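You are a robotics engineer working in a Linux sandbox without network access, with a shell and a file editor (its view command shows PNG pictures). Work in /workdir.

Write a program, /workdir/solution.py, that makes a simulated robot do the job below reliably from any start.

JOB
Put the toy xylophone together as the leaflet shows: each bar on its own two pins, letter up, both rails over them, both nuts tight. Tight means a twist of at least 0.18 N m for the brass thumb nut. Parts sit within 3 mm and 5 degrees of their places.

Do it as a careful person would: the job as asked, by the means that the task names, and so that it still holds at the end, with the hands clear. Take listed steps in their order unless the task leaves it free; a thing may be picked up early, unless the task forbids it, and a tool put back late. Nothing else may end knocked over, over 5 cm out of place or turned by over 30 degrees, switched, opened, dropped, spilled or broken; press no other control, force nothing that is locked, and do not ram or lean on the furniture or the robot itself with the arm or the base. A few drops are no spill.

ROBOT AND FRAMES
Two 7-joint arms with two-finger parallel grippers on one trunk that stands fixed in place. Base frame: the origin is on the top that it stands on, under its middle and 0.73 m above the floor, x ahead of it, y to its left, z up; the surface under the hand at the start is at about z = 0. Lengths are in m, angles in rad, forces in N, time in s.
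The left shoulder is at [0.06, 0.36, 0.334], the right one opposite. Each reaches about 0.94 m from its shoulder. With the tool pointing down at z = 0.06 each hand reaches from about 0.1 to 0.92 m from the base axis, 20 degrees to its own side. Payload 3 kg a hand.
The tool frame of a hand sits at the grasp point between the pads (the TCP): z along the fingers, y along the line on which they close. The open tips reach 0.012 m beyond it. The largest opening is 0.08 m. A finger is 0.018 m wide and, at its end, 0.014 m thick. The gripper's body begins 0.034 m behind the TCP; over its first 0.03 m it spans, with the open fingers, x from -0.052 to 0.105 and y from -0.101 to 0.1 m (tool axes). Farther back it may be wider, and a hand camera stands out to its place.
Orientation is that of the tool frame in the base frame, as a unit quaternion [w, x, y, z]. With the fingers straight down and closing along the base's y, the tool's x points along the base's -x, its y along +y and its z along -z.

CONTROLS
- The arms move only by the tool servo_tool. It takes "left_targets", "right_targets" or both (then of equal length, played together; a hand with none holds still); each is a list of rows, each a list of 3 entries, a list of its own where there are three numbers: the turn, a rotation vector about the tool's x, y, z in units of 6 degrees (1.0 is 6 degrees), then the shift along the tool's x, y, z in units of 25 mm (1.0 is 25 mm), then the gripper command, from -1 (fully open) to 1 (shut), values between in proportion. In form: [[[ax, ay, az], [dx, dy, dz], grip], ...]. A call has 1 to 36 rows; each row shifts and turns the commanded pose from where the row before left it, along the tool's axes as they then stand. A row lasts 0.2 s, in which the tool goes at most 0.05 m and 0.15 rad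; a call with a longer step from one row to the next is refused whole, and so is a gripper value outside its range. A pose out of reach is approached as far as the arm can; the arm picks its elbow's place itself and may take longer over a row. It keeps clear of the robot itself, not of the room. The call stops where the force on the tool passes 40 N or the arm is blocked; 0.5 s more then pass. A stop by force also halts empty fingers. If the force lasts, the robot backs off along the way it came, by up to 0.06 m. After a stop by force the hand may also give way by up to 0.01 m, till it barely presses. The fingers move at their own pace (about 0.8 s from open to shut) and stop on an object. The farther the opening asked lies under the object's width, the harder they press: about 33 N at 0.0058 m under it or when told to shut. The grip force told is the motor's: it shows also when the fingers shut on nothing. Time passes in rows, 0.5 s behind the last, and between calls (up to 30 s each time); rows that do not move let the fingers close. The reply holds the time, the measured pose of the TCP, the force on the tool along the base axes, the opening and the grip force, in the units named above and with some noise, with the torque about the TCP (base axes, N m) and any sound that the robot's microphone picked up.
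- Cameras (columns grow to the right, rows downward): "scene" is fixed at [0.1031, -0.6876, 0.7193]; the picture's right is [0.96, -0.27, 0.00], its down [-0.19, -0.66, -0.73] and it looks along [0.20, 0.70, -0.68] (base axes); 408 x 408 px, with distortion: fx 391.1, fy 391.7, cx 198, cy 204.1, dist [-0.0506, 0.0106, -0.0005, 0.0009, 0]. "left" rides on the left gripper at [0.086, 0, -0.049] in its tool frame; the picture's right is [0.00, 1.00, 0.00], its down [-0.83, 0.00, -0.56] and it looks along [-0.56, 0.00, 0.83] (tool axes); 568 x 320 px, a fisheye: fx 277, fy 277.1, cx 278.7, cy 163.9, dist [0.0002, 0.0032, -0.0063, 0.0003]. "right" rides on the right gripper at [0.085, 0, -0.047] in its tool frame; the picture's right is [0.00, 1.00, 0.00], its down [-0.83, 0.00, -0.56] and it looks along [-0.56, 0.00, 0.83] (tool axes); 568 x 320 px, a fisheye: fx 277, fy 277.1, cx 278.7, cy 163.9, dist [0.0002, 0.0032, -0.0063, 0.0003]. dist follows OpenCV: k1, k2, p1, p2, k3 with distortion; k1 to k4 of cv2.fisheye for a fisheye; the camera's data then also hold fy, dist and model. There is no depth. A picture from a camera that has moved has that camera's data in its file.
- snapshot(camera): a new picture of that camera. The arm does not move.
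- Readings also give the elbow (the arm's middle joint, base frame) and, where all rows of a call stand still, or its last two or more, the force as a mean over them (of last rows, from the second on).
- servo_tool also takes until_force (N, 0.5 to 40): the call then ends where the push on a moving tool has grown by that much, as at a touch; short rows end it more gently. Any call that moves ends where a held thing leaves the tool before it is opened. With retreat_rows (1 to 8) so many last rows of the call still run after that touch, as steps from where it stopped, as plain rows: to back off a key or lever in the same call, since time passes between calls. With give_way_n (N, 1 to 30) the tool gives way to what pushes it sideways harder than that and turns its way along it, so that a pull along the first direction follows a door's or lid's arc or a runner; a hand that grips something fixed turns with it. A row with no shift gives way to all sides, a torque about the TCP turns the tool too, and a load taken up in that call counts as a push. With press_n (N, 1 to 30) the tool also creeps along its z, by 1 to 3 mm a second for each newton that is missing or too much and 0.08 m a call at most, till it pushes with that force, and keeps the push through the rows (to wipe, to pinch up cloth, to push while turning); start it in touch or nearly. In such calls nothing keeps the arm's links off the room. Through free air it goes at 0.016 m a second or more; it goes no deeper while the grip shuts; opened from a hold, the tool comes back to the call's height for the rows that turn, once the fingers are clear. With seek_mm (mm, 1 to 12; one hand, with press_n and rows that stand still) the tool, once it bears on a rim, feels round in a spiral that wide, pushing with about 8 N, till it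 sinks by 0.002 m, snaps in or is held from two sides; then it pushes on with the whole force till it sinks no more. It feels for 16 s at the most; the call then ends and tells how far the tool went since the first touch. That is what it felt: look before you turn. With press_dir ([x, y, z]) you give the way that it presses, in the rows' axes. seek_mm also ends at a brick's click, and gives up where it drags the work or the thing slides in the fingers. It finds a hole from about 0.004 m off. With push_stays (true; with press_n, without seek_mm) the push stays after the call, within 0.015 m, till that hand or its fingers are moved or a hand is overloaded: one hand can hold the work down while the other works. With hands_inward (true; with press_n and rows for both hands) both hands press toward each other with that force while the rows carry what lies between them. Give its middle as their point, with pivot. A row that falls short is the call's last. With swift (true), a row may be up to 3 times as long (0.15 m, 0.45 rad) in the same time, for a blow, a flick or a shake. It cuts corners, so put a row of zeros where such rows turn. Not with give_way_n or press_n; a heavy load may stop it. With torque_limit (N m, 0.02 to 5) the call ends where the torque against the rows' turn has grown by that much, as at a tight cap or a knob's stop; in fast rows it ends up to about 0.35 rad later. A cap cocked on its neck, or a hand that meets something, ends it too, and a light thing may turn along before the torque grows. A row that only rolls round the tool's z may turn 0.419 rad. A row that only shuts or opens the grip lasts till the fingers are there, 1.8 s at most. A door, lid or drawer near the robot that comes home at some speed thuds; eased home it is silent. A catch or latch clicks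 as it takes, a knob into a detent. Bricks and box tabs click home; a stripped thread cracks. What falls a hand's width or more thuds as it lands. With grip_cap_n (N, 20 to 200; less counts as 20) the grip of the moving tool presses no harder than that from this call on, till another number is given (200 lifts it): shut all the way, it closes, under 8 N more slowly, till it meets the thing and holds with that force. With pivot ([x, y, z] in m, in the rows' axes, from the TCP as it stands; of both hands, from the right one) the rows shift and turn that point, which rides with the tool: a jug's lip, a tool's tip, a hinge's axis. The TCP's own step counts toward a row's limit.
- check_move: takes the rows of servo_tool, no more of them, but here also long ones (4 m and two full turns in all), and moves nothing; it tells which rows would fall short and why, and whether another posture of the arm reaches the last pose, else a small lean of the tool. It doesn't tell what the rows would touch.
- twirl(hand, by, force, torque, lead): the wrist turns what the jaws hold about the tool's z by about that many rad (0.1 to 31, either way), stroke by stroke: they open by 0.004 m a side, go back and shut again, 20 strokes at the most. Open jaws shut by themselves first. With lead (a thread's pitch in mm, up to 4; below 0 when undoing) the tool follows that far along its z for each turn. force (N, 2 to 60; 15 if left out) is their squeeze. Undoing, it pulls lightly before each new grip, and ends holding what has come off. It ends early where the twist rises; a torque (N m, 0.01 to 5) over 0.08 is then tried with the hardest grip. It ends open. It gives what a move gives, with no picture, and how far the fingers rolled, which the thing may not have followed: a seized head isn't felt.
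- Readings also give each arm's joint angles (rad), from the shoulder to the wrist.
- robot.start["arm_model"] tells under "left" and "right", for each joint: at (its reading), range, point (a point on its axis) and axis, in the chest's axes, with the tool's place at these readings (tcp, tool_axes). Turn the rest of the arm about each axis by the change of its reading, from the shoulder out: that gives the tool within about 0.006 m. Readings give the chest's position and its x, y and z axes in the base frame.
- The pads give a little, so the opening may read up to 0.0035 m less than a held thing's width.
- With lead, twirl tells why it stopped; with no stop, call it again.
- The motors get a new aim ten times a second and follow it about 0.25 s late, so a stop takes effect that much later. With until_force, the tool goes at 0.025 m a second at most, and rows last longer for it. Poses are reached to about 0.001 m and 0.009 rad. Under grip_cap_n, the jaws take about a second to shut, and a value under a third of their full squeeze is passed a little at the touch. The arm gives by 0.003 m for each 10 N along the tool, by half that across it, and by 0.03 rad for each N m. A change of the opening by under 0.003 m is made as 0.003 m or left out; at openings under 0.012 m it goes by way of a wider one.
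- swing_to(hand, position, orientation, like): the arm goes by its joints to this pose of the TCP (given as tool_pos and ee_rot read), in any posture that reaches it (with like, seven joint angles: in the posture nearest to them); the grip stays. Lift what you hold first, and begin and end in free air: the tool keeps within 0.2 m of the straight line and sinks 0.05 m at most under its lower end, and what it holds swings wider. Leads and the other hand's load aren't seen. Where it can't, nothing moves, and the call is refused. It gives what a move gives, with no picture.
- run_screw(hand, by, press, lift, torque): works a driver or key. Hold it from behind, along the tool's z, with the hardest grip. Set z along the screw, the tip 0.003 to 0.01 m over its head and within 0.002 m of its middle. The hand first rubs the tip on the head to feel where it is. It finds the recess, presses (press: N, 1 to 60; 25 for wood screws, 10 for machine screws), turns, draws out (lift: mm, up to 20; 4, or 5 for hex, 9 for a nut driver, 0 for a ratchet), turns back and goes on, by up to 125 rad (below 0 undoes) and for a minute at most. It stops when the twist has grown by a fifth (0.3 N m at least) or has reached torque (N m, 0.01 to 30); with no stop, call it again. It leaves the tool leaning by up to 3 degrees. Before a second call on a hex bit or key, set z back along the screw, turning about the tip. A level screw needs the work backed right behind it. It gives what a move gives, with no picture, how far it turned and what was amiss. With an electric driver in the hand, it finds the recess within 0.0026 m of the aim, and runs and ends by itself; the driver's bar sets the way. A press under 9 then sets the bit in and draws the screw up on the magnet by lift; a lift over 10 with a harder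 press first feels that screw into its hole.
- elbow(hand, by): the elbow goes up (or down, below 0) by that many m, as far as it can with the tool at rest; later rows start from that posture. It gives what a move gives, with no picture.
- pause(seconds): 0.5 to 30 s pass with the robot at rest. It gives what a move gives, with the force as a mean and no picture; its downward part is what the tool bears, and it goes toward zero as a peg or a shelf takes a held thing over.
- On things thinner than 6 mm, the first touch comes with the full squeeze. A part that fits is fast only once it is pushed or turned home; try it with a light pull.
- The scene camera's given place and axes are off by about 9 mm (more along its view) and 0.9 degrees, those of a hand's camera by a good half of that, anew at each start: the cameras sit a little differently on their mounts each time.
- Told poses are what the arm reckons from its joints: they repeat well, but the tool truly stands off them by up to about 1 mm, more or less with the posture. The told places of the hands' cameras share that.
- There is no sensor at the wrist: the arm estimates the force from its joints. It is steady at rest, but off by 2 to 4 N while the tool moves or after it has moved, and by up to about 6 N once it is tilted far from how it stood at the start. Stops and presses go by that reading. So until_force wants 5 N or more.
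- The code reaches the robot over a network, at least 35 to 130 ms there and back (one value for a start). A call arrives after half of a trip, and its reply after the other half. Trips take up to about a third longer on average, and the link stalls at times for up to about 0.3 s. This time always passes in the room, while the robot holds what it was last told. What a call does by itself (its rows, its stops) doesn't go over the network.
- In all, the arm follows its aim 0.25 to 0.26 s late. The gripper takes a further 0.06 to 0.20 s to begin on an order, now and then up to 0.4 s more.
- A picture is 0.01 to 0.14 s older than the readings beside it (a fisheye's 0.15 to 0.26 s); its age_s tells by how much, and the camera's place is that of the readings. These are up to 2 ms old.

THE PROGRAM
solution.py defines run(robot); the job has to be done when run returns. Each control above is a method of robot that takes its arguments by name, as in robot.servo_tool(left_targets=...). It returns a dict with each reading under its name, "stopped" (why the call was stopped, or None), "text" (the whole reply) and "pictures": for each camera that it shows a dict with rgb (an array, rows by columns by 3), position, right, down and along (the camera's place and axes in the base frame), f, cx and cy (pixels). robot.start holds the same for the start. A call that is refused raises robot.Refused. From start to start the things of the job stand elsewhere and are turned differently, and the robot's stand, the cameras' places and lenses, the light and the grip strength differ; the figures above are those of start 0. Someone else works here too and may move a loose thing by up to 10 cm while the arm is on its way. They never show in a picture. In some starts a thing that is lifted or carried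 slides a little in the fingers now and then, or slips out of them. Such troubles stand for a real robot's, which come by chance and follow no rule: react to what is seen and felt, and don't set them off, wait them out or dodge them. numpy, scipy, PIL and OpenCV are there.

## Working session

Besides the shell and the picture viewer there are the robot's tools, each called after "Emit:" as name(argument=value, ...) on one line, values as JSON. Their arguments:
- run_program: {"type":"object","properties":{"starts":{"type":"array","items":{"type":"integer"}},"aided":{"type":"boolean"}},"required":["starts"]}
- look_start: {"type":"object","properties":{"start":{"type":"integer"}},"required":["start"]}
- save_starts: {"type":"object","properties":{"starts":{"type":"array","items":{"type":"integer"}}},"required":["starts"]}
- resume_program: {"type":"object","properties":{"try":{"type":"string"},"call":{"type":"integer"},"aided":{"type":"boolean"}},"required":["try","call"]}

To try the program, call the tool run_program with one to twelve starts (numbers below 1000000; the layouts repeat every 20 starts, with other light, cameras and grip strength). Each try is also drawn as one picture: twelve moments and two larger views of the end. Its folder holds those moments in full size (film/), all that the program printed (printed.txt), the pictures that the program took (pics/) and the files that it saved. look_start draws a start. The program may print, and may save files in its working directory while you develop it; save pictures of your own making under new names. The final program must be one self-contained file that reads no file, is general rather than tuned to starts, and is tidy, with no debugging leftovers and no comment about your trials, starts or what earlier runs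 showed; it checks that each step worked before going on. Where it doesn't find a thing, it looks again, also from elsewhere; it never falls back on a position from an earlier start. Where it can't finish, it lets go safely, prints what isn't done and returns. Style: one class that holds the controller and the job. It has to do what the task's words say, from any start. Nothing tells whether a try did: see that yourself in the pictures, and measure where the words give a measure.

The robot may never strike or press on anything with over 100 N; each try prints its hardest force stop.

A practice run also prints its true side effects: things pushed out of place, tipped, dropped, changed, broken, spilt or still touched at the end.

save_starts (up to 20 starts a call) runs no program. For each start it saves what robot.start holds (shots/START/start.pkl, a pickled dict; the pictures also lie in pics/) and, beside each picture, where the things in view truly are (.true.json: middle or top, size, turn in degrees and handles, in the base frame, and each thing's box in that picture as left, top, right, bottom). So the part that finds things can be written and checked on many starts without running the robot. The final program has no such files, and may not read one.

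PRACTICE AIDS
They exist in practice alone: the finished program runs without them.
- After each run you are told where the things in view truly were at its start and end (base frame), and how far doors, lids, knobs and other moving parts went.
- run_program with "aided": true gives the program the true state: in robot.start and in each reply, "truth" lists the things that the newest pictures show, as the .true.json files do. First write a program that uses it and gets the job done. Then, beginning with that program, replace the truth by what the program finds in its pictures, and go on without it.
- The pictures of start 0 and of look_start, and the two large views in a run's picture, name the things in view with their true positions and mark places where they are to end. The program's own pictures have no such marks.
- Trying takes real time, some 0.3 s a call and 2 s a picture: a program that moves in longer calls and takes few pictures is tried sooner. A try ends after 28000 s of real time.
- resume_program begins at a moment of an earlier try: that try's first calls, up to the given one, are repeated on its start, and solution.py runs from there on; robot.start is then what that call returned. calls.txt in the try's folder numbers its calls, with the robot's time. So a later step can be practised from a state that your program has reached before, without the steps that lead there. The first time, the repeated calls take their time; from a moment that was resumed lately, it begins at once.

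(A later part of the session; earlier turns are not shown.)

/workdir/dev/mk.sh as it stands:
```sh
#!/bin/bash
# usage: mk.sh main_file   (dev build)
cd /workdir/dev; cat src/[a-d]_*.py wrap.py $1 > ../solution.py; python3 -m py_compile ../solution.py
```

```bash
cd /workdir/dev; sed -n 315,530p src/a_head.py
```

```text
    for middle, axis, normal in lines:
        length, tangent = half[axis] - shape.rim - 1.5 * MM, np.eye(3)[axis]
        if length > 0:
            count = int(length / (1.5 * MM if length > 0.03 else 0.75 * MM)) + 1
            points = middle + np.linspace(-length, length, count)[:, None] * tangent
            pieces.append((points, np.tile(tangent, (count, 1)), np.tile(normal, (count, 1))))
    points, tangents, normals = np.concatenate([np.zeros((3, 0, 3)), *map(np.array, pieces)], 1)
    axes = shape.pose[:3, :3].T
    return carry(shape.pose, points), tangents @ axes, normals @ axes


def ray_entries(eye, points, solids):
    """Where the rays from the eye (0) through the points (1) enter each solid; inf for a miss."""
    poses, half = np.array([s.pose for s in solids]), np.array([s.half for s in solids])[:, None]
    start = (eye - poses[:, None, :3, 3]) @ poses[:, :3, :3]
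    way = (points - eye) @ poses[:, :3, :3] + 1e-12
    first, last = np.sort([(-half - start) / way, (half - start) / way], 0)
    first, last = first.max(2), last.min(2)
    rods = np.array([s.kind in ("rod", "drum") for s in solids])
    start, way = start[rods, :, :2], way[rods, :, :2]
    speed = np.sum(way ** 2, 2)
    nearest = -np.sum(start * way, 2) / speed
    inside = nearest ** 2 - (np.sum(start ** 2, 2) - half[rods, :, 0] ** 2) / speed
    inside = np.sqrt(np.maximum(inside, 0))
    first[rods] = np.maximum(first[rods], nearest - inside)
    last[rods] = np.minimum(last[rods], nearest + inside)
    return np.where((first < last) & (last > 0), first, np.inf)


# ---------------------------------------------------------------- pictures

def pixels(lens, points):
    """The fisheye's pixels of points given in the camera's axes."""
    radius = np.hypot(points[..., 0], points[..., 1]) + 1e-12
    angle = np.arctan2(radius, points[..., 2])
    scale = angle * np.polyval([*lens["dist"][::-1], 1], angle ** 2) / radius
    return points[..., :2] * scale[..., None] * [lens["f"], lens["fy"]] + [lens["cx"], lens["cy"]]


def in_picture(lens, spots):
    size = np.array(lens["rgb"].shape[1::-1])
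    within = np.all((spots > 3) & (spots < size - 4), -1)
    return within & (np.linalg.norm(spots - size / 2, axis=-1) < size[0] / 2)


def colours_at(lens, spots):
    spots = spots.astype(np.float32)
    return cv2.remap(lens["rgb"].astype(np.float32), spots, None, cv2.INTER_CUBIC).clip(0)


def tone_of(rgb):
    red, green, blue = np.moveaxis(np.log(rgb + 8), -1, 0)
    return np.stack([red - green, blue - green, (red + green + blue) / 3], -1)


def likeness(rgb, stuffs):
    """How likely it is that each pixel shows one of these materials."""
    spread = np.array([0.065, 0.075, 0.35])
    tone, odds = tone_of(rgb) / spread, {}
    for name, (shaded, glossy) in TONES.items():
        off, span = tone - shaded / spread, (glossy - shaded) / spread
        off -= np.clip(off @ span / (span @ span), 0, 1)[..., None] * span
        odds[name] = np.exp(-0.5 * np.sum(off ** 2, -1))
    return sum(odds[name] for name in stuffs) / (sum(odds.values()) + 1e-3)


def contrast(stuff, behind):
    """The weights that turn a step in tone into 1 for this material's edge in front of that one."""
    if stuff == "dark":
        return -Z
    back = TONES[behind].mean(0) if behind else np.array([0, -0.2, 4.2])
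    step = TONES[stuff].mean(0) - back
    weights = step * [1, 1, 0.15]
    return weights / (weights @ step + 1e-3)


def find_edges(lens, spots, normals, contrasts, reach):
    """The offset along each normal of the likeliest edge within reach, and its strength."""
    steps = np.arange(-reach - 3, reach + 4)
    strip = spots[:, None] + steps[:, None] * normals[:, None]
    sideways = (normals[:, ::-1] * [1, -1])[:, None]
    rgb = sum(colours_at(lens, strip + k * sideways) for k in (-1, 0, 1)) / 3
    slope, tone = np.linalg.norm(rgb[:, 2:] - rgb[:, :-2], axis=2), tone_of(rgb)
    fitting = np.clip(2.5 * np.einsum("nsk,nk->ns", tone[:, 1:-5] - tone[:, 5:-1], contrasts), 0, 1)
    before, here, after = slope[:, 1:-3], slope[:, 2:-2], slope[:, 3:-1]
    score = ((here >= before) & (here > after)) * fitting * here / (here + 15)
    score *= np.exp(-0.5 * (steps[3:-3] / (0.7 * reach)) ** 2)
    offsets = steps[3:-3] + 0.5 * (before - after) / np.minimum(before - 2 * here + after, -1e-6)
    best = np.arange(len(spots)), score.argmax(1)
    return np.where(score[best] > 0.12, offsets[best], 0), np.where(score[best] > 0.12, score[best], 0)


def attitudes(part, cloud):
    """Poses that the part may have if it fills this cloud of points."""
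    middle, half = cloud.mean(0), part.solids[0].half[0]
    if part.kind == "nut":
        return [pose(middle - 2 * MM * Z, Z * yaw * DEG) @ pose(turn=Y * tilt * DEG) @ pose(-2.5 * MM * Z)
                for tilt, yaw in [(0, 0), (180, 0), *product((41, 90), range(0, 360, 30))]]
    core = cloud
    for _ in range(4):
        middle = core.mean(0)
        axis = np.linalg.svd(core - middle, full_matrices=False)[2][0]
        apart = np.linalg.norm(np.cross(cloud - middle, axis), axis=1)
        core = cloud[apart <= np.percentile(apart, 70)]
    first, last = np.percentile((core - middle) @ axis, (0.5, 99.5))
    along = pose(middle, Z * np.arctan2(axis[1], axis[0])) @ pose(turn=-Y * np.arcsin(axis[2]))
    return [along @ pose(X * shift, X * roll * DEG) for shift in ((first + last) / 2, first + half, last - half)
            for roll in (0, 30, -30, 60, -60, 90)]


def glyph(letter):
    """The letter as it is printed on a bar, at four pixels to the mm."""
    sheet = cv2.putText(np.zeros((120, 120), np.uint8), letter, (20, 95), cv2.FONT_HERSHEY_SIMPLEX, 3, 255, 12)
    left, top, width, height = cv2.boundingRect(sheet)
    sheet = cv2.resize(sheet[top:top + height, left:left + width], (44, 51), interpolation=cv2.INTER_AREA)
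    return np.pad(sheet, 5).astype(np.float32)


def footprint(solids, yaw):
    """A filter that answers to the solids' shape from above, less a margin round it."""
    corners = np.array([[-1, -1, 0], [1, -1, 0], [1, 1, 0], [-1, 1, 0]])
    angles = np.arange(12) * np.pi / 6
    circle = np.stack([np.cos(angles), np.sin(angles), 0 * angles], 1)
    shapes = [carry(pose(turn=Z * yaw) @ s.pose, (circle if s.kind == "drum" else corners) * s.half)
              [:, 1::-1] / GRAIN for s in solids if s.kind in ("box", "plate", "drum")]
    middle = np.abs(np.vstack(shapes)).max(0).astype(int) + 6
    mask = np.zeros(2 * middle[::-1] + 1, np.uint8)
    for shape in shapes:
        cv2.fillConvexPoly(mask, np.round((shape + middle) * 16).astype(np.int32), 1, shift=4)
    margin = cv2.dilate(mask, cv2.getStructuringElement(cv2.MORPH_ELLIPSE, (9, 9))) - mask
    return (mask / mask.sum() - margin / margin.sum()).astype(np.float32)


# ---------------------------------------------------------------- arms

def make_arm(model, chest):
    tool = np.eye(4)
    tool[:3, :3] = Rotation.from_matrix(np.transpose(model["tool_axes"])).as_matrix()
    tool[:3, 3] = model["tcp"]
    return Record(at=np.array(model["at"]), limits=np.array(model["range"]).T, tool=chest @ tool,
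                  points=carry(chest, np.array(model["point"])),
                  axes=unit(np.array(model["axis"]) @ chest[:3, :3].T))


def forward(arm, postures):
    """The tool's pose and the joints' points and axes in each posture."""
    link, points, axes = np.tile(np.eye(4), (len(postures), 1, 1)), [], []
    for point, axis, angle in zip(arm.points, arm.axes, (postures - arm.at).T):
        points.append(link[:, :3] @ [*point, 1])
        axes.append(link[:, :3, :3] @ axis)
        link[:, :3, :3] = link[:, :3, :3] @ Rotation.from_rotvec(np.outer(angle, axis)).as_matrix()
        link[:, :3, 3] = points[-1] - link[:, :3, :3] @ point
    return link @ arm.tool, np.stack(points, 1), np.stack(axes, 1)


REST = np.array([-0.15, -0.45, 0, 2.45, 0, 1.15, -0.15])
JOINT_WEIGHTS = np.array([1, 1, 1, 1, 0.7, 0.7, 0.4])


def distance(change):
    """The size of a change of posture."""
    return np.linalg.norm(change * JOINT_WEIGHTS, axis=-1)


def jacobian(tools, points, axes):
    return np.concatenate([np.cross(axes, tools[:, None, :3, 3] - points), 0.3 * axes], 2)


def solve(arm, goal, postures):
    """Postures near the given ones that put the tool at the goal, and which of them do."""
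    for _ in range(35):
        tools, points, axes = forward(arm, postures)
        miss = np.hstack([goal[:3, 3] - tools[:, :3, 3], 0.3 * turn_of(goal @ inverse(tools))])
        rates = jacobian(tools, points, axes)
        damped = rates.transpose(0, 2, 1) @ rates + 1e-4 * np.eye(6)
        step = (rates @ np.linalg.solve(damped, miss[..., None]))[..., 0]
        step /= np.maximum(1, 2 * np.abs(step).max(1, keepdims=True))
        postures = np.clip(postures + step, arm.limits[0] + 0.04, arm.limits[1] - 0.04)
    return postures, np.linalg.norm(miss, axis=1) < 0.5 * MM


# Balls that cover an arm. Links: joint, share of the way to the next one, shift along its axis, radius.
LINK_BALLS = np.array([(1, 0, -0.07, 0.06), (1, 0, 0.07, 0.06), (1, 0.5, 0, 0.06), (1, 0.9, 0, 0.06),
                       (3, 0, -0.05, 0.06), (3, 0, 0.05, 0.06), (3, 0.3, 0, 0.08), (3, 0.62, 0, 0.07),
                       (5, 0, -0.06, 0.055), (5, 0, 0.06, 0.055)])
SHOULDER, FOREARM = slice(0, 4), slice(7, None)
# The hand: x, y and z in the tool's axes, radius.
HAND_BALLS = np.array([(0, 0, -0.2, 0.055), (0, 0, -0.13, 0.05), (-0.01, 0, -0.075, 0.042),
                       (0, -0.07, -0.07, 0.035), (0, 0.07, -0.07, 0.035), (0.082, 0, -0.062, 0.028),
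                       (0, -0.04, -0.012, 0.024), (0, 0.04, -0.012, 0.024), (0, 0, -0.006, 0.018)])
NO_LOAD = np.zeros((0, 4))
# The gaps wanted to the toy, the other arm, the leaflet, the window sill and the things beside the mat.
BERTHS = np.array([0, 0, 0.03, 0.02, 0.01])[:, None]


def balls(tools, points, axes, load=NO_LOAD):
    """The middles and radii of the balls round the links, the hand and, last, its load."""
    joint, share, shift = LINK_BALLS[:, 0].astype(int), LINK_BALLS[:, 1:2], LINK_BALLS[:, 2:3]
    links = points[:, joint] * (1 - share) + points[:, joint + 1] * share + axes[:, joint] * shift
    held = np.vstack([HAND_BALLS, load])
    hand = held[:, :3] @ tools[:, :3, :3].transpose(0, 2, 1) + tools[:, None, :3, 3]
    return np.concatenate([links, hand], 1), np.r_[LINK_BALLS[:, 3], held[:, 3]]


def corner_gaps(beyond, radii):
    """The least gap of each posture's balls to a block, from how far they are beyond its faces."""
    beyond = np.array(beyond)
    return (np.linalg.norm(beyond.clip(0), axis=0) + beyond.max(0).clip(None, 0) - radii).min(1)


def ball_gaps(middles, radii, others, their_radii):
    """The least gap of each posture's balls to those others."""
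    apart = np.linalg.norm(middles[:, :, None] - others[:, None], axis=3)
    return (apart - radii[:, None] - their_radii).min((1, 2))
```

```bash
cd /workdir/dev; sed -n 1,150p src/b_job.py
```

```text
class Xylophone:
    """The controller of both arms and the job that they do."""

    def __init__(self, robot):
        self.robot, self.now = robot, dict(robot.start)
        self.chance, self.refused, self.fell_short = np.random.default_rng(0), [], []
        chest = pose(self.now["chest position"])
        chest[:3, :3] = np.transpose(self.now["chest axes"])
        self.arms = {hand: make_arm(self.now["arm_model"][hand], chest) for hand in SIDES}
        self.jaws = {hand: -1.0 for hand in SIDES}
        self.load = {hand: None for hand in SIDES}
        self.mount = {hand: np.eye(4) for hand in SIDES}
        self.camera_in_tool = {hand: inverse(self.tool(hand)) @ self.told_camera(self.now["pictures"][hand])
                               for hand in SIDES}
        self.frame, self.leaflet = make_frame(), make_leaflet()
        self.bars = [make_bar(*bar) for bar in BARS]
        self.rails, self.nuts = ([make(side) for side in (-1, 1)] for make in (make_rail, make_nut))
        self.parts = self.bars + self.rails + self.nuts

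    # ------------------------------------------------------------ moving

    def tool(self, hand):
        w, *vector = self.now[hand + "_ee_rot"]
        return pose(self.now[hand + "_tool_pos"], Rotation.from_quat([*vector, w]).as_rotvec())

    def posture(self, hand):
        return np.array(self.now[hand + "_joint angles"], float)

    def call(self, control, **arguments):
        """Runs a control and keeps its readings; True if nothing stopped it."""
        reply = getattr(self.robot, control)(**arguments)
        self.now.update(reply)
        return not reply["stopped"]

    def slide(self, hand, goal, step=0.02, **feel):
        """Moves the tool straight to the goal; True if it got there."""
        start = self.tool(hand)
        way = inverse(start) @ goal
        shift, turn = way[:3, 3], turn_of(way)
        count = int(max(np.linalg.norm(shift) / step, np.linalg.norm(turn) / 0.1)) + 1
        rows = [[list(turn / count / (6 * DEG)),
                 list(shift @ pose(turn=turn * k / count)[:3, :3] / count / 0.025), self.jaws[hand]]
                for k in range(count)]
        for first in range(0, count, 36):
            if not self.call("servo_tool", **{hand + "_targets": rows[first:first + 36]}, **feel):
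                return False
        miss = inverse(goal) @ self.tool(hand)
        return np.linalg.norm(miss[:3, 3]) < 4 * MM and angle_of(miss) < 2 * DEG

    def roll(self, hand, angle, step, **feel):
        """Rolls the tool about its own z, clockwise for a thing below it."""
        count = int(np.ceil(abs(angle) / step - 1e-6))
        rows = [[[0, 0, angle / count / (6 * DEG)], [0, 0, 0], self.jaws[hand]]] * count
        return self.call("servo_tool", **{hand + "_targets": rows}, **feel)

    def room_to_roll(self, hand):
        arm = self.arms[hand]
        return abs(arm.limits[int(arm.axes[6] @ arm.tool[:3, 2] > 0), 6] - self.posture(hand)[6])

    def set_jaws(self, hand, opening, squeeze=200):
        self.jaws[hand] = float(np.clip(1 - opening / 0.04, -1, 1))
        self.call("servo_tool", **{hand + "_targets": [[[0, 0, 0], [0, 0, 0], self.jaws[hand]]]}, grip_cap_n=squeeze)

    def above(self, hand, tool, by):
        """The pose so much higher; near the shoulder, where the arm can't fold that far, also farther out."""
        out = (tool[:3, 3] - self.arms[hand].points[0]) * [1, 1, 0]
        return pose(Z * by + unit(out) * max(0, 0.24 - np.linalg.norm(out))) @ tool

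    def rise(self, hand):
        """Lifts the tool, and with it the lowest end of its load, clear of the toy."""
        tool, part = self.tool(hand), self.load[hand]
        lacking = HOVER - tool[2, 3]
        if part:
            lacking = max(lacking, CLEAR + 0.01 - lowest_point(placed(part.solids[:1], tool @ part.in_hand)))
        if lacking > 5 * MM:
            high = self.above(hand, tool, lacking)
            if not np.allclose(high, raised(tool, lacking)):
                self.slide(hand, raised(tool, lacking / 2), step=0.012)
            self.slide(hand, high, step=0.012)

    def gaps(self, hand, postures, floor):
        """Each posture's gaps to the room, its gaps to the robot itself, and its kinematics."""
        arm, other, part = self.arms[hand], self.other(hand), self.load[hand]
        load = NO_LOAD
        if part:
            along = np.linspace(-1, 1, 9)[:, None] * part.solids[0].half[0] * X
            load = np.c_[carry(part.in_hand, along), np.full(9, 0.013)]
        chain = forward(arm, postures)
        middles, radii = balls(*chain, load)
        rest, rest_radii = balls(*forward(self.arms[other], self.posture(other)[None]))
        room = [(middles[..., 2] - radii).min(1) - floor, ball_gaps(middles, radii, rest, rest_radii) - 0.06,
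                *self.side_gaps(middles, radii)]
        far = middles[:, FOREARM], radii[FOREARM]
        column = arm.points[0] - np.linspace(0.05, 0.3, 6)[:, None] * Z
        mast = np.linspace(0.02, 0.4, 9)[:, None] * Z
        bulge = 0.045 * np.maximum(0, -np.sin(postures[:, 4]))      # the forearm's, toward the shoulder
        own = [ball_gaps(*far, column[None], 0.085), ball_gaps(*far, mast[None], 0.01),
               ball_gaps(*far, middles[:, SHOULDER], radii[SHOULDER]) - bulge]
        return np.array(room), np.array(own), chain

    def side_gaps(self, middles, radii):
        """The gaps to the leaflet, to the window sill behind it and to what stands beside the mat."""
        edge, half = (pose([0.45, 0, 0]), 0.3) if self.leaflet.pose is None else (self.leaflet.pose, 0.225)
        x, y, z = np.moveaxis(carry(inverse(edge), middles), -1, 0)
        blocks = ([z * np.sin(LEAN) - x * np.cos(LEAN), np.abs(y) - half, z - 0.265],
                  [0.16 - x, z - 0.3], [0.58 - np.abs(y), z - 0.125])
        return [corner_gaps(beyond, radii) for beyond in blocks]

    def risk(self, hand, postures, floor=CLEAR):
        """A cost that grows toward the room, the robot, the joints' ends and refused postures; and the hits."""
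        room, own, chain = self.gaps(hand, postures, floor)
        limits = self.arms[hand].limits
        cost = (2 * np.logaddexp(0, (BERTHS - room) / (0.006 + BERTHS / 4)).sum(0)
                + 1.4 * np.logaddexp(0, -own / 0.012).sum(0)
                + 2 * np.exp(-np.minimum(postures - limits[0], limits[1] - postures) / 0.12).sum(1))
        for refused in self.refused:
            cost += 2 * np.exp(-(distance(postures - refused) / 0.4) ** 2)
        return cost, (room[:-1].min(0) < 0) | (own.min(0) < 0), chain

    @staticmethod
    def other(hand):
        return "right" if hand == "left" else "left"

    def choices(self, hand, goals, depth, dislike):
        """Postures, best first, from which the tool can go down by depth to one of the goals."""
        arm, found = self.arms[hand], []
        for index in np.argsort(dislike):
            if found and dislike[index] > max(found[0].cost - 1, min(dislike)):
                break
            seeds = self.chance.uniform(*arm.limits, (600, 7))
            seeds[:100] = self.posture(hand) + self.chance.normal(0, 0.4, (100, 7)) * [1, 1, 1, 1, 1, 1, 5]
            high, good = solve(arm, self.above(hand, goals[index], depth) if depth else goals[index], seeds)
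            low, reached = solve(arm, goals[index], high)
            cost = (0.4 if self.load[hand] else 0.15) * distance(high - self.posture(hand))
            cost += dislike[index] + 0.3 * distance(low - high)
            if not depth:       # views agree best when taken from like postures
                cost += 0.5 * np.linalg.norm((high - self.posture(hand))[:, :6], axis=1)
            for postures, floor in ((high, CLEAR), (low, -1)):
                risk, hits, chain = self.risk(hand, postures, floor)
                cost += risk + 0.02 / (np.linalg.svd(jacobian(*chain), compute_uv=False)[:, -1] + 0.01)
                good &= reached & ~hits
            found += [Record(cost=c, posture=q, index=index) for c, q in zip(cost[good], high[good])]
            found.sort(key=lambda choice: choice.cost)
        return found

    def route(self, hand, end, shake):
        """Postures that lead clear of everything to the end, with a load kept low and level; or None."""
        start, limits, loaded = self.posture(hand), self.arms[hand].limits, bool(self.load[hand])
        legs = int(distance(end - start) / (0.45 if loaded else 0.9) + shake) + 1
        each = 8 if loaded else 6
```

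```bash
cd /workdir/dev; cat src/c_job.py
```

```text
    # ------------------------------------------------------------ finding

    def spot(self, subject, view):
        """Searches the view for the subject and takes its rough pose from there; gives the support."""
        best = Record(support=0.0, merit=0.0, pose=subject.pose)
        for guess in self.search(subject, view):
            subject.pose = guess.pose
            if subject.kind == "nut":
                support = 2 * guess.score
            else:
                support = self.fit(subject, [view], (8, 8, 10, 1, 1, 3), (8, 6, 4, 3, 2))
            if support + 0.5 * guess.score > best.merit:
                best = Record(support=support, merit=support + 0.5 * guess.score, pose=subject.pose)
            if support > 0.75:
                break
        subject.pose = best.pose
        return best.support

    def hand_for(self, place):
        """The hand that is to go there, with the other one out of its way."""
        busy = [hand for hand in SIDES if self.load[hand]]
        hand = busy[0] if busy else "left" if place[1] > 0 else "right"
        self.park(self.other(hand))
        return hand

    def measure(self, part):
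        """Finds from three sides how a part lies, in whatever attitude; False if it isn't about there."""
        spot, views = np.array([*part.pose[:2, 3], 0.025]), []
        hand, height = self.hand_for(spot), 0.14 + 0.7 * part.solids[0].half[0]
        for yaw in (90, 0, -90, 180):
            view = len(views) < 3 and self.look(hand, spot, height, (yaw - 25, yaw + 25), lean=0)
            views += [view] if view else []
        best, enough = Record(support=0.0, pose=part.pose), 0.65 if part.kind == "nut" else 0.5
        for cloud in self.hulls(part, views):
            for guess in [best.pose, *attitudes(part, cloud)]:
                part.pose = guess
                support = self.fit(part, views, (6, 6, 6, 20, 20, 3), (12, 9, 7, 5, 4, 3, 2))
                if support > best.support:
                    best = Record(support=support, pose=part.pose)
            if best.support > 0.75:
                break
        part.pose = best.pose
        if part.kind == "bar":
            self.read_letter(part, views)
        if part.kind == "rail":
            part.pose = min(part.pose, part.pose @ DOWNWARD, key=tilt_of)
        return best.support > enough

    def locate(self, subject):
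        """Looks for the subject where it was last seen and then all over the table."""
        spots = [np.array([x, y, 0.02]) for x, y in LOOKOUTS]
        if subject.pose is not None:
            last = np.array([*subject.pose[:2, 3], 0.02])
            spots = [last] + sorted(spots, key=lambda spot: np.linalg.norm(spot - last))
        for yaws, spot in product(((0, 180), (90, -90)), spots):
            view = self.look(self.hand_for(spot), spot, 0.32, yaws)
            support = self.spot(subject, view) if view else 0
            if support > 0.55 if subject is self.frame else support > 0.2 and self.measure(subject):
                return
        raise RuntimeError(f"the {subject.name} is nowhere to be seen")

    def refind(self, part):
        if not self.measure(part):
            self.locate(part)

    def views_round(self, hand):
        """Three views between which only the last joint turns, so that the arm's own errors stay the same."""
        views, middle = [], self.arms[hand].limits[:, 6].mean()
        for roll in middle + np.array([2.1, 0, -2.1]) * np.copysign(1, self.posture(hand)[6] - middle):
            if self.go(hand, np.r_[self.posture(hand)[:6], roll], 0):
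                views.append(self.snap(hand))
        return views

    def calibrate(self, hand):
        """Finds how the hand's camera sits on its mount, from views round two places over the frame."""
        self.park(self.other(hand))
        for _ in range(3):
            frame, views = level(self.frame.pose, 0), []
            ends = sorted((carry(frame, np.array([x, 0, 0])) for x in (-0.05, 0.05)), key=lambda end: end[0])
            if self.travel(hand, [pose(ends[0] + 0.17 * Z, Z * yaw) @ DOWNWARD for yaw in range(6)]) is not None:
                views += self.views_round(hand)
                self.slide(hand, pose(ends[1] + 0.13 * Z, turn_of(self.tool(hand))))
                views += self.views_round(hand)
            self.frame.pose, self.mount[hand] = frame, np.eye(4)
            if len(views) > 3 and self.fit(self.frame, views, (8, 8, 0.1, 0.1, 0.1, 3),
                                           (18, 15, 12, 10, 7, 5, 5, 4, 3, 3), calibrate=True) > 0.6:
                return
            self.mount[hand] = np.eye(4)
            self.locate(self.frame)
        raise RuntimeError(f"the {hand} camera's pictures don't agree with the frame")

    def survey(self, parts):
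        """Looks over both sides of the table for the parts; those of one name go one to a side."""
        for side in (1, -1) if parts else ():
            spot = np.array([0.35, side * 0.3, 0.02])
            view, names = self.look(self.hand_for(spot), spot, 0.36, (0, 180)), set()
            for part in parts:
                if view and part.pose is None and part.name not in names:
                    if self.spot(part, view) > (0.6 if part.kind == "nut" else 0.75):
                        names.add(part.name)
                    else:
                        part.pose = None

    def find_leaflet(self):
        """Looks for the leaflet's foot; till that is found, the arms keep off the back of the table."""
        for y in (0.02, 0.14, -0.1):
            spot = np.array([0.44, y, 0.0])
            view = self.look(self.hand_for(spot), spot, 0.33, (0,))
            for guess in self.search(self.leaflet, view) if view else []:
                if guess.pose[0, 3] > 0.4:
                    self.leaflet.pose = guess.pose
                    return

    def follow_frame(self, view):
        """Measures the frame in the view; False if it isn't about where it was."""
        before = self.frame.pose = level(self.frame.pose, 0)
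        if self.fit(self.frame, [view], (3, 3, 1, 0.3, 0.3, 1), (12, 8, 5, 3, 3)) > 0.5:
            return True
        self.frame.pose = before
        return False

    def follow(self, part, view, slack=(5, 5, 3, 2, 2, 3)):
        """Measures a part in the view; False if it isn't about where it was."""
        before, slack = part.pose, (0.1, *slack[1:]) if shows_no_holes(part) else slack
        if self.fit(part, [view], slack, (16, 12, 8, 5, 3, 3)) > 0.5:
            return True
        part.pose = before
        return False

    def follow_load(self, hand, view):
        """Measures how the hand holds its load, which may have slid or tipped between the fingers."""
        part = self.load[hand]
        shifts = [AS_IT_IS, AS_IT_IS, pose(4 * MM * Z)]
        shifts += [pose(turn=Y * tipped * DEG) for tipped in (10, -10, 20, -20, 30, -30, 45, -45)]
        for tries, shift in enumerate(shifts):
            part.pose = view.tool @ shift @ part.in_hand
            if self.follow(part, view, (0.1 if tries and part.kind != "nut" else 5, 1.5, 2, 1, 4, 1)):
                part.in_hand = inverse(view.tool) @ part.pose
                return True
        return False

    # ------------------------------------------------------------ taking and setting down

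    def obstruction(self, tool, opening, part):
        """A dislike that grows with how deep the hand would run into the table or the toy on its way down."""
        depths, solids = [], self.others(part)
        for points, margin, floor in zip(hand_points(opening), (0, 4 * MM), (0, 12 * MM)):
            points = carry(tool, points)
            entry = ray_entries(tool[:3, 3] + 20 * Z, points, grown(solids, margin)).min()
            depths += [max(0, 20 * (1 - entry)), 2 * max(0, floor - points[:, 2].min())]
        return 4 * (max(depths) > 1.5 * MM) + sum(depths) / (3 * MM)

    def grips(self, part):
        """Ways to take the part as it lies, best first: the tool's pose in its axes and its width there."""
        ways = nut_grips(part) if part.kind == "nut" else side_grips(part)
        grips = [Record(pose=grip @ turn, width=width, dislike=dislike)
                 for grip, width, dislike in ways for turn in (AS_IT_IS, HALF_TURN)]
        release = raised(self.frame.pose @ part.seat, part.drop)
        for grip in grips:
            tool = part.pose @ grip.pose
            grip.dislike += self.obstruction(tool, grip.width + 14 * MM, part)
            grip.dislike += max(0, PEG_TOP * MM - carry(tool, hand_points(0)[1])[:, 2].min()) / (20 * MM)
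            if part.kind == "bar" and tilt_of(DOWNWARD @ grip.pose) < 1 * DEG:
                grip.dislike += 0.5 * self.obstruction(release @ grip.pose, grip.width + 7 * MM, part)
            grip.dislike += 0.2 * max(0, -grip.pose[2, 0])      # to stand it up, the camera would have to dip
            for miss in inverse(tool) @ np.reshape(part.misses, (-1, 4, 4)):
                grip.dislike += 2 * np.exp(-np.sum((miss[:3, 3] / 0.015) ** 2) - (angle_of(miss) / 0.3) ** 2)
        return sorted(grips, key=lambda grip: grip.dislike)

    def reach_for(self, part):
        """Brings a hand over the part, the nearer one if it can; gives the hand and its grip, or Nones."""
        part.pose = settled(part)
        near, grips = self.hand_for(part.pose[:3, 3]), self.grips(part)
        goals = [part.pose @ grip.pose for grip in grips]
        for hand in (near, self.other(near)):
            self.park(self.other(hand))
            index = self.travel(hand, goals, HOVER - goals[0][2, 3], [grip.dislike for grip in grips])
            if index is not None:
                return hand, grips[index]
        part.misses.append(goals[0])
        return None, None

    def straddle(self, hand, part, grip):
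        """Lowers the open fingers round the part, watching it; False if it has moved or they can't get there."""
        self.set_jaws(hand, grip.width + 14 * MM)
        for gap in (0.035, 0.0):
            view = self.snap(hand)
            if not self.follow(part, view):
                return False
            part.pose = settled(part)
            goal = part.pose @ grip.pose @ pose(-gap * Z)
            self.slide(hand, goal, **({"step": 0.012} if gap else GENTLY))
            short = np.linalg.norm(self.tool(hand)[:3, 3] - goal[:3, 3])
            if short > (5 if part.kind == "rail" else 3) * MM:
                part.misses.append(part.pose @ grip.pose)
                self.fell_short.append(self.posture(hand))
                return False
        if self.tool(hand)[2, 3] > goal[2, 3] + 1 * MM:     # the tips bear on something and couldn't close freely
            self.slide(hand, raised(self.tool(hand), 1.5 * MM))
        if part.kind == "bar" and abs(part.pose[2, 2]) > 0.7:
            self.read_letter(part, [view])
            grip.pose = inverse(part.pose) @ goal
        return True

    def way_off_foot(self, hand, part):
        """The shift that takes the part's nearest end clear of the arm's foot, which could catch it."""
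        ends = carry(part.pose, np.outer([-1, 1], X) * part.solids[0].half)
        away = min((ends - self.arms[hand].points[0]) * [1, 1, 0], key=np.linalg.norm)
        return unit(away) * max(0, 0.108 - np.linalg.norm(away))

    def pick(self, part):
        """Takes a part from above by its sides; gives the hand that holds it, or None."""
        hand, grip = self.reach_for(part)
        if hand is None:
            return None
        if self.straddle(hand, part, grip):
            away = self.way_off_foot(hand, part)
            if part.home is None:
                part.home = pose(away) @ level(part.pose, lowest_point(placed(part.solids[:2], part.pose)))
            self.load[hand], part.in_hand, part.width = part, inverse(grip.pose), grip.width
            self.set_jaws(hand, 0)
            if not self.holds(hand):
                part.misses.append(self.tool(hand))
            elif away.any():
                self.slide(hand, pose(away + 7 * MM * Z) @ self.tool(hand), **GENTLY)
        if self.holds(hand):
            self.rise(hand)
        if self.holds(hand):
            self.follow_load(hand, self.snap(hand))
            return hand
        self.let_go(hand)
        return None

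    def let_go(self, hand):
        part, self.load[hand] = self.load[hand], None
        if part:
            part.pose = self.tool(hand) @ part.in_hand
            self.set_jaws(hand, part.width + 7 * MM)
        self.rise(hand)

    def clearings(self, hand, part):
        """Level poses on the barest patches of the mat with room for the part and the hand, best first."""
        room = [solid("box", "mat", [0, 0, 0], [max(130, 2 * part.solids[0].half[0] / MM + 30), 80, 0])]
        spot = np.array([0.33, SIDES[hand] * 0.06, 0.0])
        view, found = self.look(hand, spot, 0.3, (0, 180)), []
        points, shown = self.map_of(thing("mat", "mat", room, {"mat"}, 0), view or self.snap(hand))
        for yaw in np.arange(0, 180, 30) * DEG:
            bare = cv2.filter2D(shown, -1, footprint(room, yaw).clip(0), borderType=cv2.BORDER_CONSTANT)
            bare = ndimage.gaussian_filter(bare, 6) + bare - 0.5 * np.linalg.norm(points - spot, axis=-1)
            for _ in range(3):
                at = np.unravel_index(bare.argmax(), bare.shape)
                found.append(Record(score=bare[at], pose=pose(points[at], Z * yaw)))
                bare[np.linalg.norm(points - points[at], axis=-1) < 0.05] = -1
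        for place in found:
            grips = [raised(place.pose @ turn, 4.5 * MM) @ top_grip(part) for turn in (AS_IT_IS, HALF_TURN)]
            place.score -= min(self.obstruction(grip, 0.04, part) for grip in grips) > 1
        return [place.pose for place in sorted(found, key=lambda place: -place.score)]

    def lower(self, hand, places):
        """Lowers the load onto one of the places, as near to upright as it can be; False if none is reached."""
        part, ways = self.load[hand], []
        lean = unit(np.cross(part.in_hand[:3, 2], -Z)) * np.arccos(np.clip(-part.in_hand[2, 2], -1, 1))
        angle = np.linalg.norm(lean)
        for (rank, place), turn, share in product(enumerate(places), (AS_IT_IS, HALF_TURN),
                                                  np.linspace(1, 0, int(angle / (3 * DEG)) + 1)):
            lying = turn @ DOWNWARD @ pose(turn=share * lean) @ pose(turn=turn_of(part.in_hand))
            goal = raised(place @ lying, -lowest_point(placed(part.solids[:2], lying))) @ inverse(part.in_hand)
            blocked = self.obstruction(raised(goal, 2.5 * MM), part.width + 8 * MM, part)
            ways.append(Record(goal=goal, dislike=0.15 * rank + 3 * (1 - share) * angle + blocked))
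        ways = sorted(ways, key=lambda way: way.dislike)[:16]
        depth = max(HOVER - ways[0].goal[2, 3], CLEAR + 0.01)
        index = self.travel(hand, [way.goal for way in ways], depth, [way.dislike for way in ways])
        if index is None or not self.holds(hand):
            return False
        if self.slide(hand, raised(ways[index].goal, 0.015), step=0.012):
            self.slide(hand, raised(ways[index].goal, -1 * MM), step=0.002, until_force=6)
        lying = self.tool(hand) @ part.in_hand
        if part.kind != "nut" and abs(lying[2, 1]) > 0.7:       # on its edge: a finger tips it onto its back
            self.set_jaws(hand, part.width + 7 * MM)
            over = 2 * MM * Z - 16 * MM * unit(lying[:3, 2] * [1, 1, 0])
            self.slide(hand, pose(over) @ self.tool(hand), step=0.002, until_force=8)
        return True

    def set_down(self, hand):
        """Puts a bar or rail back where it came from, or else the load on a bare patch of the mat."""
        part, down = self.load[hand], False
        for homeward in (True, False, False, True):
            if self.holds(hand) and not down and not (homeward and part.kind == "nut"):
                places = [part.home] if homeward else self.clearings(hand, part)
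                down = self.holds(hand) and self.lower(hand, places)
        if self.holds(hand) and not down:
            self.slide(hand, raised(self.tool(hand), TIP - self.tool(hand)[2, 3]), **GENTLY)
        self.let_go(hand)

    def turn_over(self, giver):
        """Passes the upside-down load to the other hand, which takes it by its top; gives the holder."""
        part, taker = self.load[giver], self.other(giver)
        offer = pose([0.34, 0, 0.2], X * SIDES[giver] * np.pi / 2) @ pose(turn=Z * SIDES[giver] * np.pi / 2)
        if self.travel(giver, [offer]) is None or not self.follow_load(giver, self.snap(giver)):
            return giver
        if part.kind == "nut":
            quarter = yaw_of(inverse(part.in_hand)) + np.pi / 2
            grips = [pose(turn=Z * quarter) @ top_grip(part)]
        else:
            held_at = inverse(part.in_hand)[0, 3]
            grips = [top_grip(part, held_at - np.copysign(0.026, held_at))]
        goals = [part.pose @ grips[0] @ turn for turn in (AS_IT_IS, HALF_TURN)]
        self.set_jaws(taker, part.width + 14 * MM)
        back = pose(-0.14 * Z)
        index = self.travel(taker, [goal @ back for goal in goals])
        if index is None or not self.holds(giver):
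            return giver
        goal = goals[index]
        if self.slide(taker, goal @ pose(-0.03 * Z)) and self.slide(taker, goal, **GENTLY):
            self.set_jaws(taker, 0)
            if -5 * MM < self.now[taker + "_opening"] - part.width < 3 * MM:
                self.load[giver], self.load[taker], part.in_hand = None, part, inverse(goal) @ part.pose
                giver, taker = taker, giver
        self.set_jaws(taker, part.width + 14 * MM)
        self.slide(taker, self.tool(taker) @ back)
        self.park(taker)
        return giver
```

```bash
cd /workdir/dev; cat src/d_job.py src/e_run.py; cat wrap.py; cat m6.py m12.py
```

```text
    # ------------------------------------------------------------ putting together

    @staticmethod
    def held_squarely(part, within=12 * DEG):
        """Whether the part can go on its pins as it is held."""
        return tilt_of(DOWNWARD @ part.in_hand) < within and abs(part.in_hand[0, 3]) < 0.06

    def line_up(self, hand, part):
        """Brings the load just over its pins; gives the tool's pose that would seat it, or None."""
        turns = {"bar": (0,), "rail": (0, 180), "nut": range(0, 360, 60)}[part.kind]
        seats = [part.seat @ pose(turn=Z * turn * DEG) for turn in turns]
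        goals = [level(self.frame.pose, 0) @ seat @ inverse(part.in_hand) for seat in seats]
        index = self.travel(hand, goals, HOVER - goals[0][2, 3])
        if index is None:
            return None
        for gap in (15 * MM, 6 * MM, 2.5 * MM):
            view = self.snap(hand)
            if not self.holds(hand):
                return None
            if self.follow_load(hand, view) and not self.held_squarely(part):
                return None
            if not self.follow_frame(view):
                self.locate(self.frame)
                return None
            goal = self.frame.pose @ seats[index] @ inverse(part.in_hand)
            if not self.slide(hand, raised(goal, part.entry + gap), **GENTLY):
                return None
        return goal

    def thread_on(self, hand, part, seated):
        """Lowers the load over its pins, and feels for a nut's stud; True if it has gone on."""
        self.slide(hand, raised(seated, part.drop), step=0.002, until_force=7)
        low_enough = seated[2, 3] + part.drop + 3 * MM
        if part.kind == "nut" and self.tool(hand)[2, 3] > low_enough and self.holds(hand):
            self.call("servo_tool", **{hand + "_targets": [[[0, 0, 0], [0, 0, 0], 1.0]] * 5}, press_n=6, seek_mm=2)
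        return self.tool(hand)[2, 3] < low_enough

    def place(self, hand, part):
        """Leaves the load on its pins; False if it is lost on the way or has to be set down instead."""
        for _ in range(4):
            seated = self.line_up(hand, part)
            gone_on = seated is not None and self.thread_on(hand, part, seated)
            if gone_on or not self.holds(hand):
                self.let_go(hand)
                return gone_on
            if not self.held_squarely(part):
                break
        self.set_down(hand)
        return False

    def is_seated(self, part, above=0.0):
        """Whether the part was last seen on its pins, right down or up to so much higher.

        Beside its pins a part is off by far more than is allowed for the arms' errors here.
        """
        off = inverse(self.frame.pose @ part.seat) @ part.pose
        half = part.solids[0].half[0] * (part.kind != "nut")
        ends = carry(off, np.outer([-1, 1], X) * half)
        aside, up = np.hypot(np.abs(ends[:, 0]) - half, ends[:, 1]), ends[:, 2]
        square = tilt_of(off) < 20 * DEG or part.kind == "nut" and part.turned > 0      # its thread holds it so
        return square and aside.max() < 7 * MM and np.abs(up - up.clip(0, above)).max() < 3.5 * MM

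    def check_seat(self, part, view):
        """Finds where a part is that should be on its pins in this view."""
        if not self.follow_frame(view):
            self.locate(self.frame)
        last, part.pose = part.pose, self.frame.pose @ part.seat
        if not (self.follow(part, view) and self.is_seated(part, part.drop * part.loose)):
            part.pose = last
            self.refind(part)

    def stroke(self, hand, nut, angle, **feel):
        """Grips a nut on its stud afresh and turns it; False if the fingers don't find it there.

        The hand bears down on it, so that the frame can't turn along. The squeeze is so light that
        the fingers slip round a tight nut and spare its thread.
        """
        self.set_jaws(hand, nut.width + 12 * MM)
        lacking = angle + 0.6 - self.room_to_roll(hand)
        if lacking > 0:
            self.roll(hand, -lacking, 0.4)
        grip = pose((self.frame.pose @ nut.seat)[:3, 3], Z * (yaw_of(self.tool(hand)) + np.pi)) @ top_grip(nut)
        if not self.slide(hand, grip, **GENTLY):
            return False
        self.set_jaws(hand, 0, squeeze=20)
        if abs(self.now[hand + "_opening"] - nut.width) > 2 * MM:
            return False
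        self.slide(hand, raised(self.tool(hand), -2.5 * MM))
        before = self.tool(hand)
        self.roll(hand, angle, min(0.2, angle / 10), **feel)
        nut.turned += (yaw_of(before) - yaw_of(self.tool(hand)) + 0.5) % (2 * np.pi) - 0.5
        return True

    def tighten(self, nut):
        """Screws a nut down its whole thread and on, till two strokes running end on their twist."""
        seat, firm = level(self.frame.pose, 0) @ nut.seat, 0
        hand = self.hand_for(seat[:3, 3])
        goals = [seat @ pose(turn=Z * turn * DEG) @ top_grip(nut) for turn in (0, 90, 180, 270)]
        if self.travel(hand, goals, HOVER - goals[0][2, 3]) is None:
            return
        for _ in range(24 * self.follow_frame(self.snap(hand))):
            free = THREAD - nut.turned
            feel = {"torque_limit": TIGHT} if free < -0.8 else {}
            if firm == 2 or not self.stroke(hand, nut, np.clip(free - 0.4, 0.7, 4.2), **feel):
                break
            firm = firm + 1 if "torque" in (self.now["stopped"] or "") else 0
        nut.loose, nut.pose = firm < 2, self.frame.pose @ nut.seat
        self.set_jaws(hand, nut.width + 12 * MM)
        self.rise(hand)
        self.check_seat(nut, self.snap(hand))

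    def mark(self, part, done):
        """Parts that are done count as pieces of the frame."""
        part.done, bare = done, make_frame()
        if done:
            part.on_frame = level(inverse(self.frame.pose) @ part.pose, 0)
            part.on_frame[:3, 3] = part.seat[:3, 3] + (part.on_frame - part.seat)[:3, 3].clip(-MM, MM) * [1, 1, 0]
        self.frame.solids, self.frame.looks = bare.solids, bare.looks
        for piece in (piece for piece in self.parts if piece.done):
            self.frame.solids += placed([s for s in piece.solids if s.kind != "mouth"], piece.on_frame, trust=0.25)
            self.frame.looks |= piece.looks

    def put_on(self, part):
        """Brings a part to its place, however it lies, and makes it fast if it is a nut."""
        if part.pose is None:
            self.locate(part)
        elif part.loose:
            self.refind(part)
        for _ in range(20):
            if self.is_seated(part) and not part.loose:
                self.mark(part, True)
                return
            if part.kind == "nut" and self.is_seated(part, part.drop):
                self.tighten(part)
                continue
            hand, part.loose, part.turned = self.pick(part), part.kind == "nut", 0.0
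            if hand and not self.held_squarely(part, (4 if part.kind == "nut" else 12) * DEG):
                self.set_down(self.turn_over(hand) if part.in_hand[2, 2] > 0.96 else hand)
            elif hand and self.place(hand, part):
                self.check_seat(part, self.snap(hand))
                continue
            self.refind(part)
            if part.kind == "rail":
                self.inspect(self.bars)
        raise RuntimeError(f"the {part.name} can't be brought to its place")

    def inspect(self, parts):
        """Looks the frame over and puts back any of these parts that has left its place."""
        view = None
        for part in parts:
            middle = carry(self.frame.pose, 0.04 * Z)
            view = view or self.look(self.hand_for(middle), middle, 0.17, np.arange(90, 360, 180)
                                     + yaw_of(self.frame.pose) / DEG)
            if view is None:
                raise RuntimeError("the frame is out of the hands' sight")
            self.mark(part, False)
            part.pose = self.frame.pose @ part.on_frame
            self.check_seat(part, view)
            view = view if self.is_seated(part) else None
            self.put_on(part)

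    def assemble(self):
        self.locate(self.frame)
        for hand in SIDES:
            self.calibrate(hand)
        self.find_leaflet()
        for parts, sought in ((self.bars, self.bars + self.rails), (self.rails, self.rails), (self.nuts, self.nuts)):
            self.survey([part for part in sought if part.pose is None])
            for part in parts:
                self.put_on(part)
            self.inspect(parts)

    def clear_hands(self):
        for hand in SIDES:
            self.set_down(hand)
        for hand in SIDES:
            self.set_jaws(hand, 0.04)
            self.park(hand)


def run(robot):
    job = Xylophone(robot)
    try:
        job.assemble()
        print("The xylophone is put together.")
    except Exception as trouble:        # whatever stopped the job, the hands have to let go
        print(f"Stopped: {trouble}. Not done: {', '.join(part.name for part in job.parts if not part.done)}.")
    job.clear_hands()


# ---- dev harness
Unfinished=RuntimeError
import pickle as _pk, functools as _ft, traceback as _tb, time as _tm
np.set_printoptions(precision=1,suppress=True,linewidth=220)
_out=None
def log(*a):
    global _out
    if _out is None: _out=open('out.txt','w')
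    print(*a,file=_out,flush=True)
def _p(T): return None if T is None else f'{T[:3,3]*1000} r{turn_of(T)/DEG}'
class _Tap:
    def __init__(s,r): s._r=r; s.seen={}; s.handled=set(); s.moves=[]
    def __getattr__(s,k): return getattr(s._r,k)
    def snapshot(s,**a):
        r=s._r.snapshot(**a)
        t=r.get('truth'); t=t.get('things',t) if isinstance(t,dict) else t
        s.truth=t
        for x in t or []:
            if 'centre' not in x: continue
            n=x['name']; c=np.array(x['centre']); old=s.seen.setdefault(n,[]); twin=2 if ('rail' in n or 'thumb' in n) else 1
            d=[np.linalg.norm(c-o[0]) for o in old]; k=int(np.argmin(d)) if d else None
            if k is None or d[k]>0.03 and len(old)<twin: old.append((c,x.get('yaw',0))); continue
            dy=(x.get('yaw',0)-old[k][1]+90)%180-90
            if twin==1 and (d[k]>0.0035 or abs(dy)>2.5 and 'nut' not in n) and not any(h.split()[0] in n for h in s.handled) and not ('bar' in n and abs(c[2]-0.036)<0.002): log('      MOVED',n,old[k],c.round(3).tolist(),x.get('yaw'),x.get('tilt')); s.moves.append(n.split()[-1]+f' {d[k]*1000:.0f}mm {dy:.0f}deg')
            old[k]=(c,x.get('yaw',0))
        s.handled={p.name for p in s.job.load.values() if p}
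        w=getattr(s.job,'watch','nut').split()[0]
        if t: log('      TRUTH',[(x['name'].split()[-1],x['centre'],x['tilt'],x['yaw']) for x in t if w in x['name'] and 'tilt' in x or 'frame' in x['name']])
        return r
class Dev(Xylophone):
    def __init__(s,robot):
        super().__init__(_Tap(robot)); s.robot.job=s; s.swings=[]; s.views=[]; s.fits=[]; s.n=0; s.depth=0; s.truth={}
    def call(s,control,**a):
        if s.now['time']>getattr(s,'cap',2600): s.cap=1e9; raise Unfinished('time cap')
        s.n+=1; s.robot.handled|={p.name for p in s.load.values() if p}
        try: ok=super().call(control,**a)
        except Exception as e: control=='swing_to' or log('  '*s.depth,'REFUSED',control,str(e)[:200]); raise
        if not ok: log('  '*s.depth,'STOP',control,s.now['stopped'][:110])
        for k in list(s.now):
            if not k.startswith(('left_','right_','chest','pictures','text','arm_model','truth','time','head pan','left joints','right joints','stops so far')) and k!='stopped' and k.startswith('stopped in'): s.now.pop(k)
            elif not k.startswith(('left_','right_','chest','pictures','text','arm_model','truth','time','head pan','left joints','right joints','stops so far')) and k!='stopped': log('  '*s.depth,'NOTE',k,s.now.pop(k))
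        return ok
    def snap(s,hand,aim=None):
        v=super().snap(hand,aim); s.n+=1; v.id=len(s.views); v.n=s.n; v.opening=s.now[hand+'_opening']; v.q=s.posture(hand); s.views.append(v); return v
    def fit(s,subject,views,slack,reaches,calibrate=False):
        before=subject.pose; part=s.load[views[0].hand]
        rec=dict(name=subject.name,before=before,views=[v.id for v in views],slack=slack,reaches=reaches,mount=dict(s.mount),frame=s.frame.pose,solids=list(s.frame.solids),load=part and (part.name,part.in_hand))
        a=super().fit(subject,views,slack,reaches,calibrate); rec.update(after=subject.pose,support=a); s.fits.append(rec)
        if calibrate or a>0.55 or reaches[0]>8: log('  '*s.depth,f'fit#{len(s.fits)-1} v{views[0].id}',subject.name,f'{a:.2f}',_p(subject.pose),'d',_p(inverse(before)@subject.pose), ('mount '+_p(s.mount[views[0].hand])) if calibrate else '')
        return a
    def slide(s,hand,goal,step=0.02,**feel):
        ok=super().slide(hand,goal,step,**feel); t=s.tool(hand)
        log('  '*s.depth,'slide',ok,goal[:3,3]*1000,'err',(t[:3,3]-goal[:3,3])*1000,np.round(turn_of(t@inverse(goal))/DEG,2).tolist(),'F',s.now[hand+'_wrist_force'],'op',s.now[hand+'_opening'],'q',s.posture(hand))
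        return ok
    def travel(s,hand,goals,depth=0.0,dislike=None):
        n=s.n; t=_tm.process_time(); i=super().travel(hand,goals,depth,dislike)
        log('  '*s.depth,'travel',hand,i,s.tool(hand)[:3,3]*1000,'q',s.posture(hand),'risk',s.risk(hand,s.posture(hand)[None])[0],'calls',s.n-n,f'cpu {_tm.process_time()-t:.1f}')
        return i
    def swing(s,hand,q,splits=2):
        q0=s.posture(hand); path=np.linspace(q0,q,21); T,P,A=forward(s.arms[hand],path); tl=np.degrees(np.arccos(np.clip(-T[:,2,2],-1,1))); line=np.linspace(T[0,:3,3],T[-1,:3,3],21)
        ok=super().swing(hand,q,splits); err=np.abs(s.posture(hand)-q).max()
        if ok and np.abs(s.posture(hand)-q0).max()>0:
            room=s.gaps(hand,np.linspace(q0,s.posture(hand),21),CLEAR)[0]; s.swings.append((s.n,hand,q0,q,s.posture(hand),s.load[hand] and s.load[hand].name,room))
            if np.any((room.min(1)<[-0.004,-0.01,0.012,0.005,0])&(room.min(1)<room[:,[0,-1]].min(1)-0.003)): log('  '*s.depth,'NEAR',hand,room.min(1)*1000,s.load[hand] and s.load[hand].name)
        if not ok or err>0.25 or getattr(s,'verbose',0):
            if splits==2: log('  '*s.depth,'swing',int(ok),f'tilt {tl[0]:.0f} {tl.max():.0f} {tl[-1]:.0f} rot {np.linalg.norm(turn_of(inverse(T[0])@T[-1]))/DEG:.0f} z {T[0,2,3]:.2f} {T[:,2,3].min():.2f} {T[-1,2,3]:.2f} dev {np.linalg.norm(T[:,:3,3]-line,axis=1).max():.2f}',q0,q-q0,T[-1,:3,3]*1000,f'err {err:.2f}')
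        return ok
    def roll(s,hand,angle,step,**feel):
        y=yaw_of(s.tool(hand)); ok=super().roll(hand,angle,step,**feel)
        if angle>0: log('  '*s.depth,'ROLL',angle,feel,f'went {((y-yaw_of(s.tool(hand)))/DEG+20)%360-20:.0f}',s.tool(hand)[:3,3]*1000,'F',s.now[hand+'_wrist_force'],'grip',s.now[hand+'_grasp_force'],'q',s.posture(hand))
        return ok
    def save(s):
        _pk.dump(dict(swings=s.swings,leaflet=s.leaflet.pose,views=s.views,fits=s.fits,start=s.robot.start,mount=s.mount),open('log.pkl','wb'))
def _traced(name):
    f=getattr(Xylophone,name)
    def g(s,*a,**k):
        if name in('put_on','pick','measure'): s.watch=a[0].name
        log('  '*s.depth+f'>{name}',*[getattr(x,'name',x if isinstance(x,str) else '') for x in a],f't={s.now["time"]} n={s.n}'); s.depth+=1
        try: r=f(s,*a,**k)
        finally: s.depth-=1
        if r is None or isinstance(r,(bool,str,np.bool_)): log('  '*s.depth+f'<{name}',r)
        return r
    setattr(Dev,name,g)
for _n in 'lower reach_for locate calibrate survey pick place line_up check_seat put_on measure set_down tighten turn_over inspect'.split():
    if hasattr(Xylophone,_n): _traced(_n)
def run(robot):
    job=resumed(robot,RESUME) if 'RESUME' in globals() else Dev(robot)
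    try: main(job)
    except Exception: log(_tb.format_exc()); print(_tb.format_exc()[-150:])
    finally: job.save()
    print('done:',[p.name.split()[0] for p in job.bars+job.rails+job.nuts if p.done],'t',job.now['time'],'calls',job.n,'pics',len(job.views),'cpu',round(_tm.process_time()),job.robot.moves[:8])
import glob as _glob
def resumed(robot,run):
    if isinstance(run,dict): run=run[min(run,key=lambda t:abs(t-robot.start['time']))]
    D=_pk.load(open(_glob.glob(f'/workdir/runs/{run}*/log.pkl')[0],'rb'))
    st={**D['start'],**{k:v for k,v in robot.start.items() if k!='pictures'}}
    class W:
        start=D['start']; Refused=robot.Refused
        def __getattr__(s,k): return getattr(robot,k)
    job=Dev(W()); job.now=st; job.mount=D['mount']; job.D=D
    return job

def restore(job):
    """frame pose and pieces as of the last fit before the resumed moment"""
    vs=job.D['views']; fs=[f for f in job.D['fits'] if f['name']=='frame' and vs[f['views'][0]].lens.get('t',None) is None and vs[f['views'][0]].n<=job.resume_n]
    f=fs[-1]; job.frame.pose=f['after']; job.frame.solids=f['solids']; job.frame.looks=job.frame.looks|{s.stuff for s in f['solids'] if s.trust<1}
    job.leaflet.pose=pose([0.49,0.01,0])
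def main(job):
    try: job.assemble()
    except (Unfinished, job.robot.Refused) as e: print('STOPPED',e); log('UNFINISHED',e)
    job.clear_hands()
def main(job):
    job.nuts=[]; job.parts=job.bars+job.rails
    try: job.assemble()
    except (Unfinished, job.robot.Refused) as e: print('STOPPED',e); log('UNFINISHED',e)
```

```bash
cd /workdir/dev; ./mk.sh m12.py
```

```text
(no output)
```

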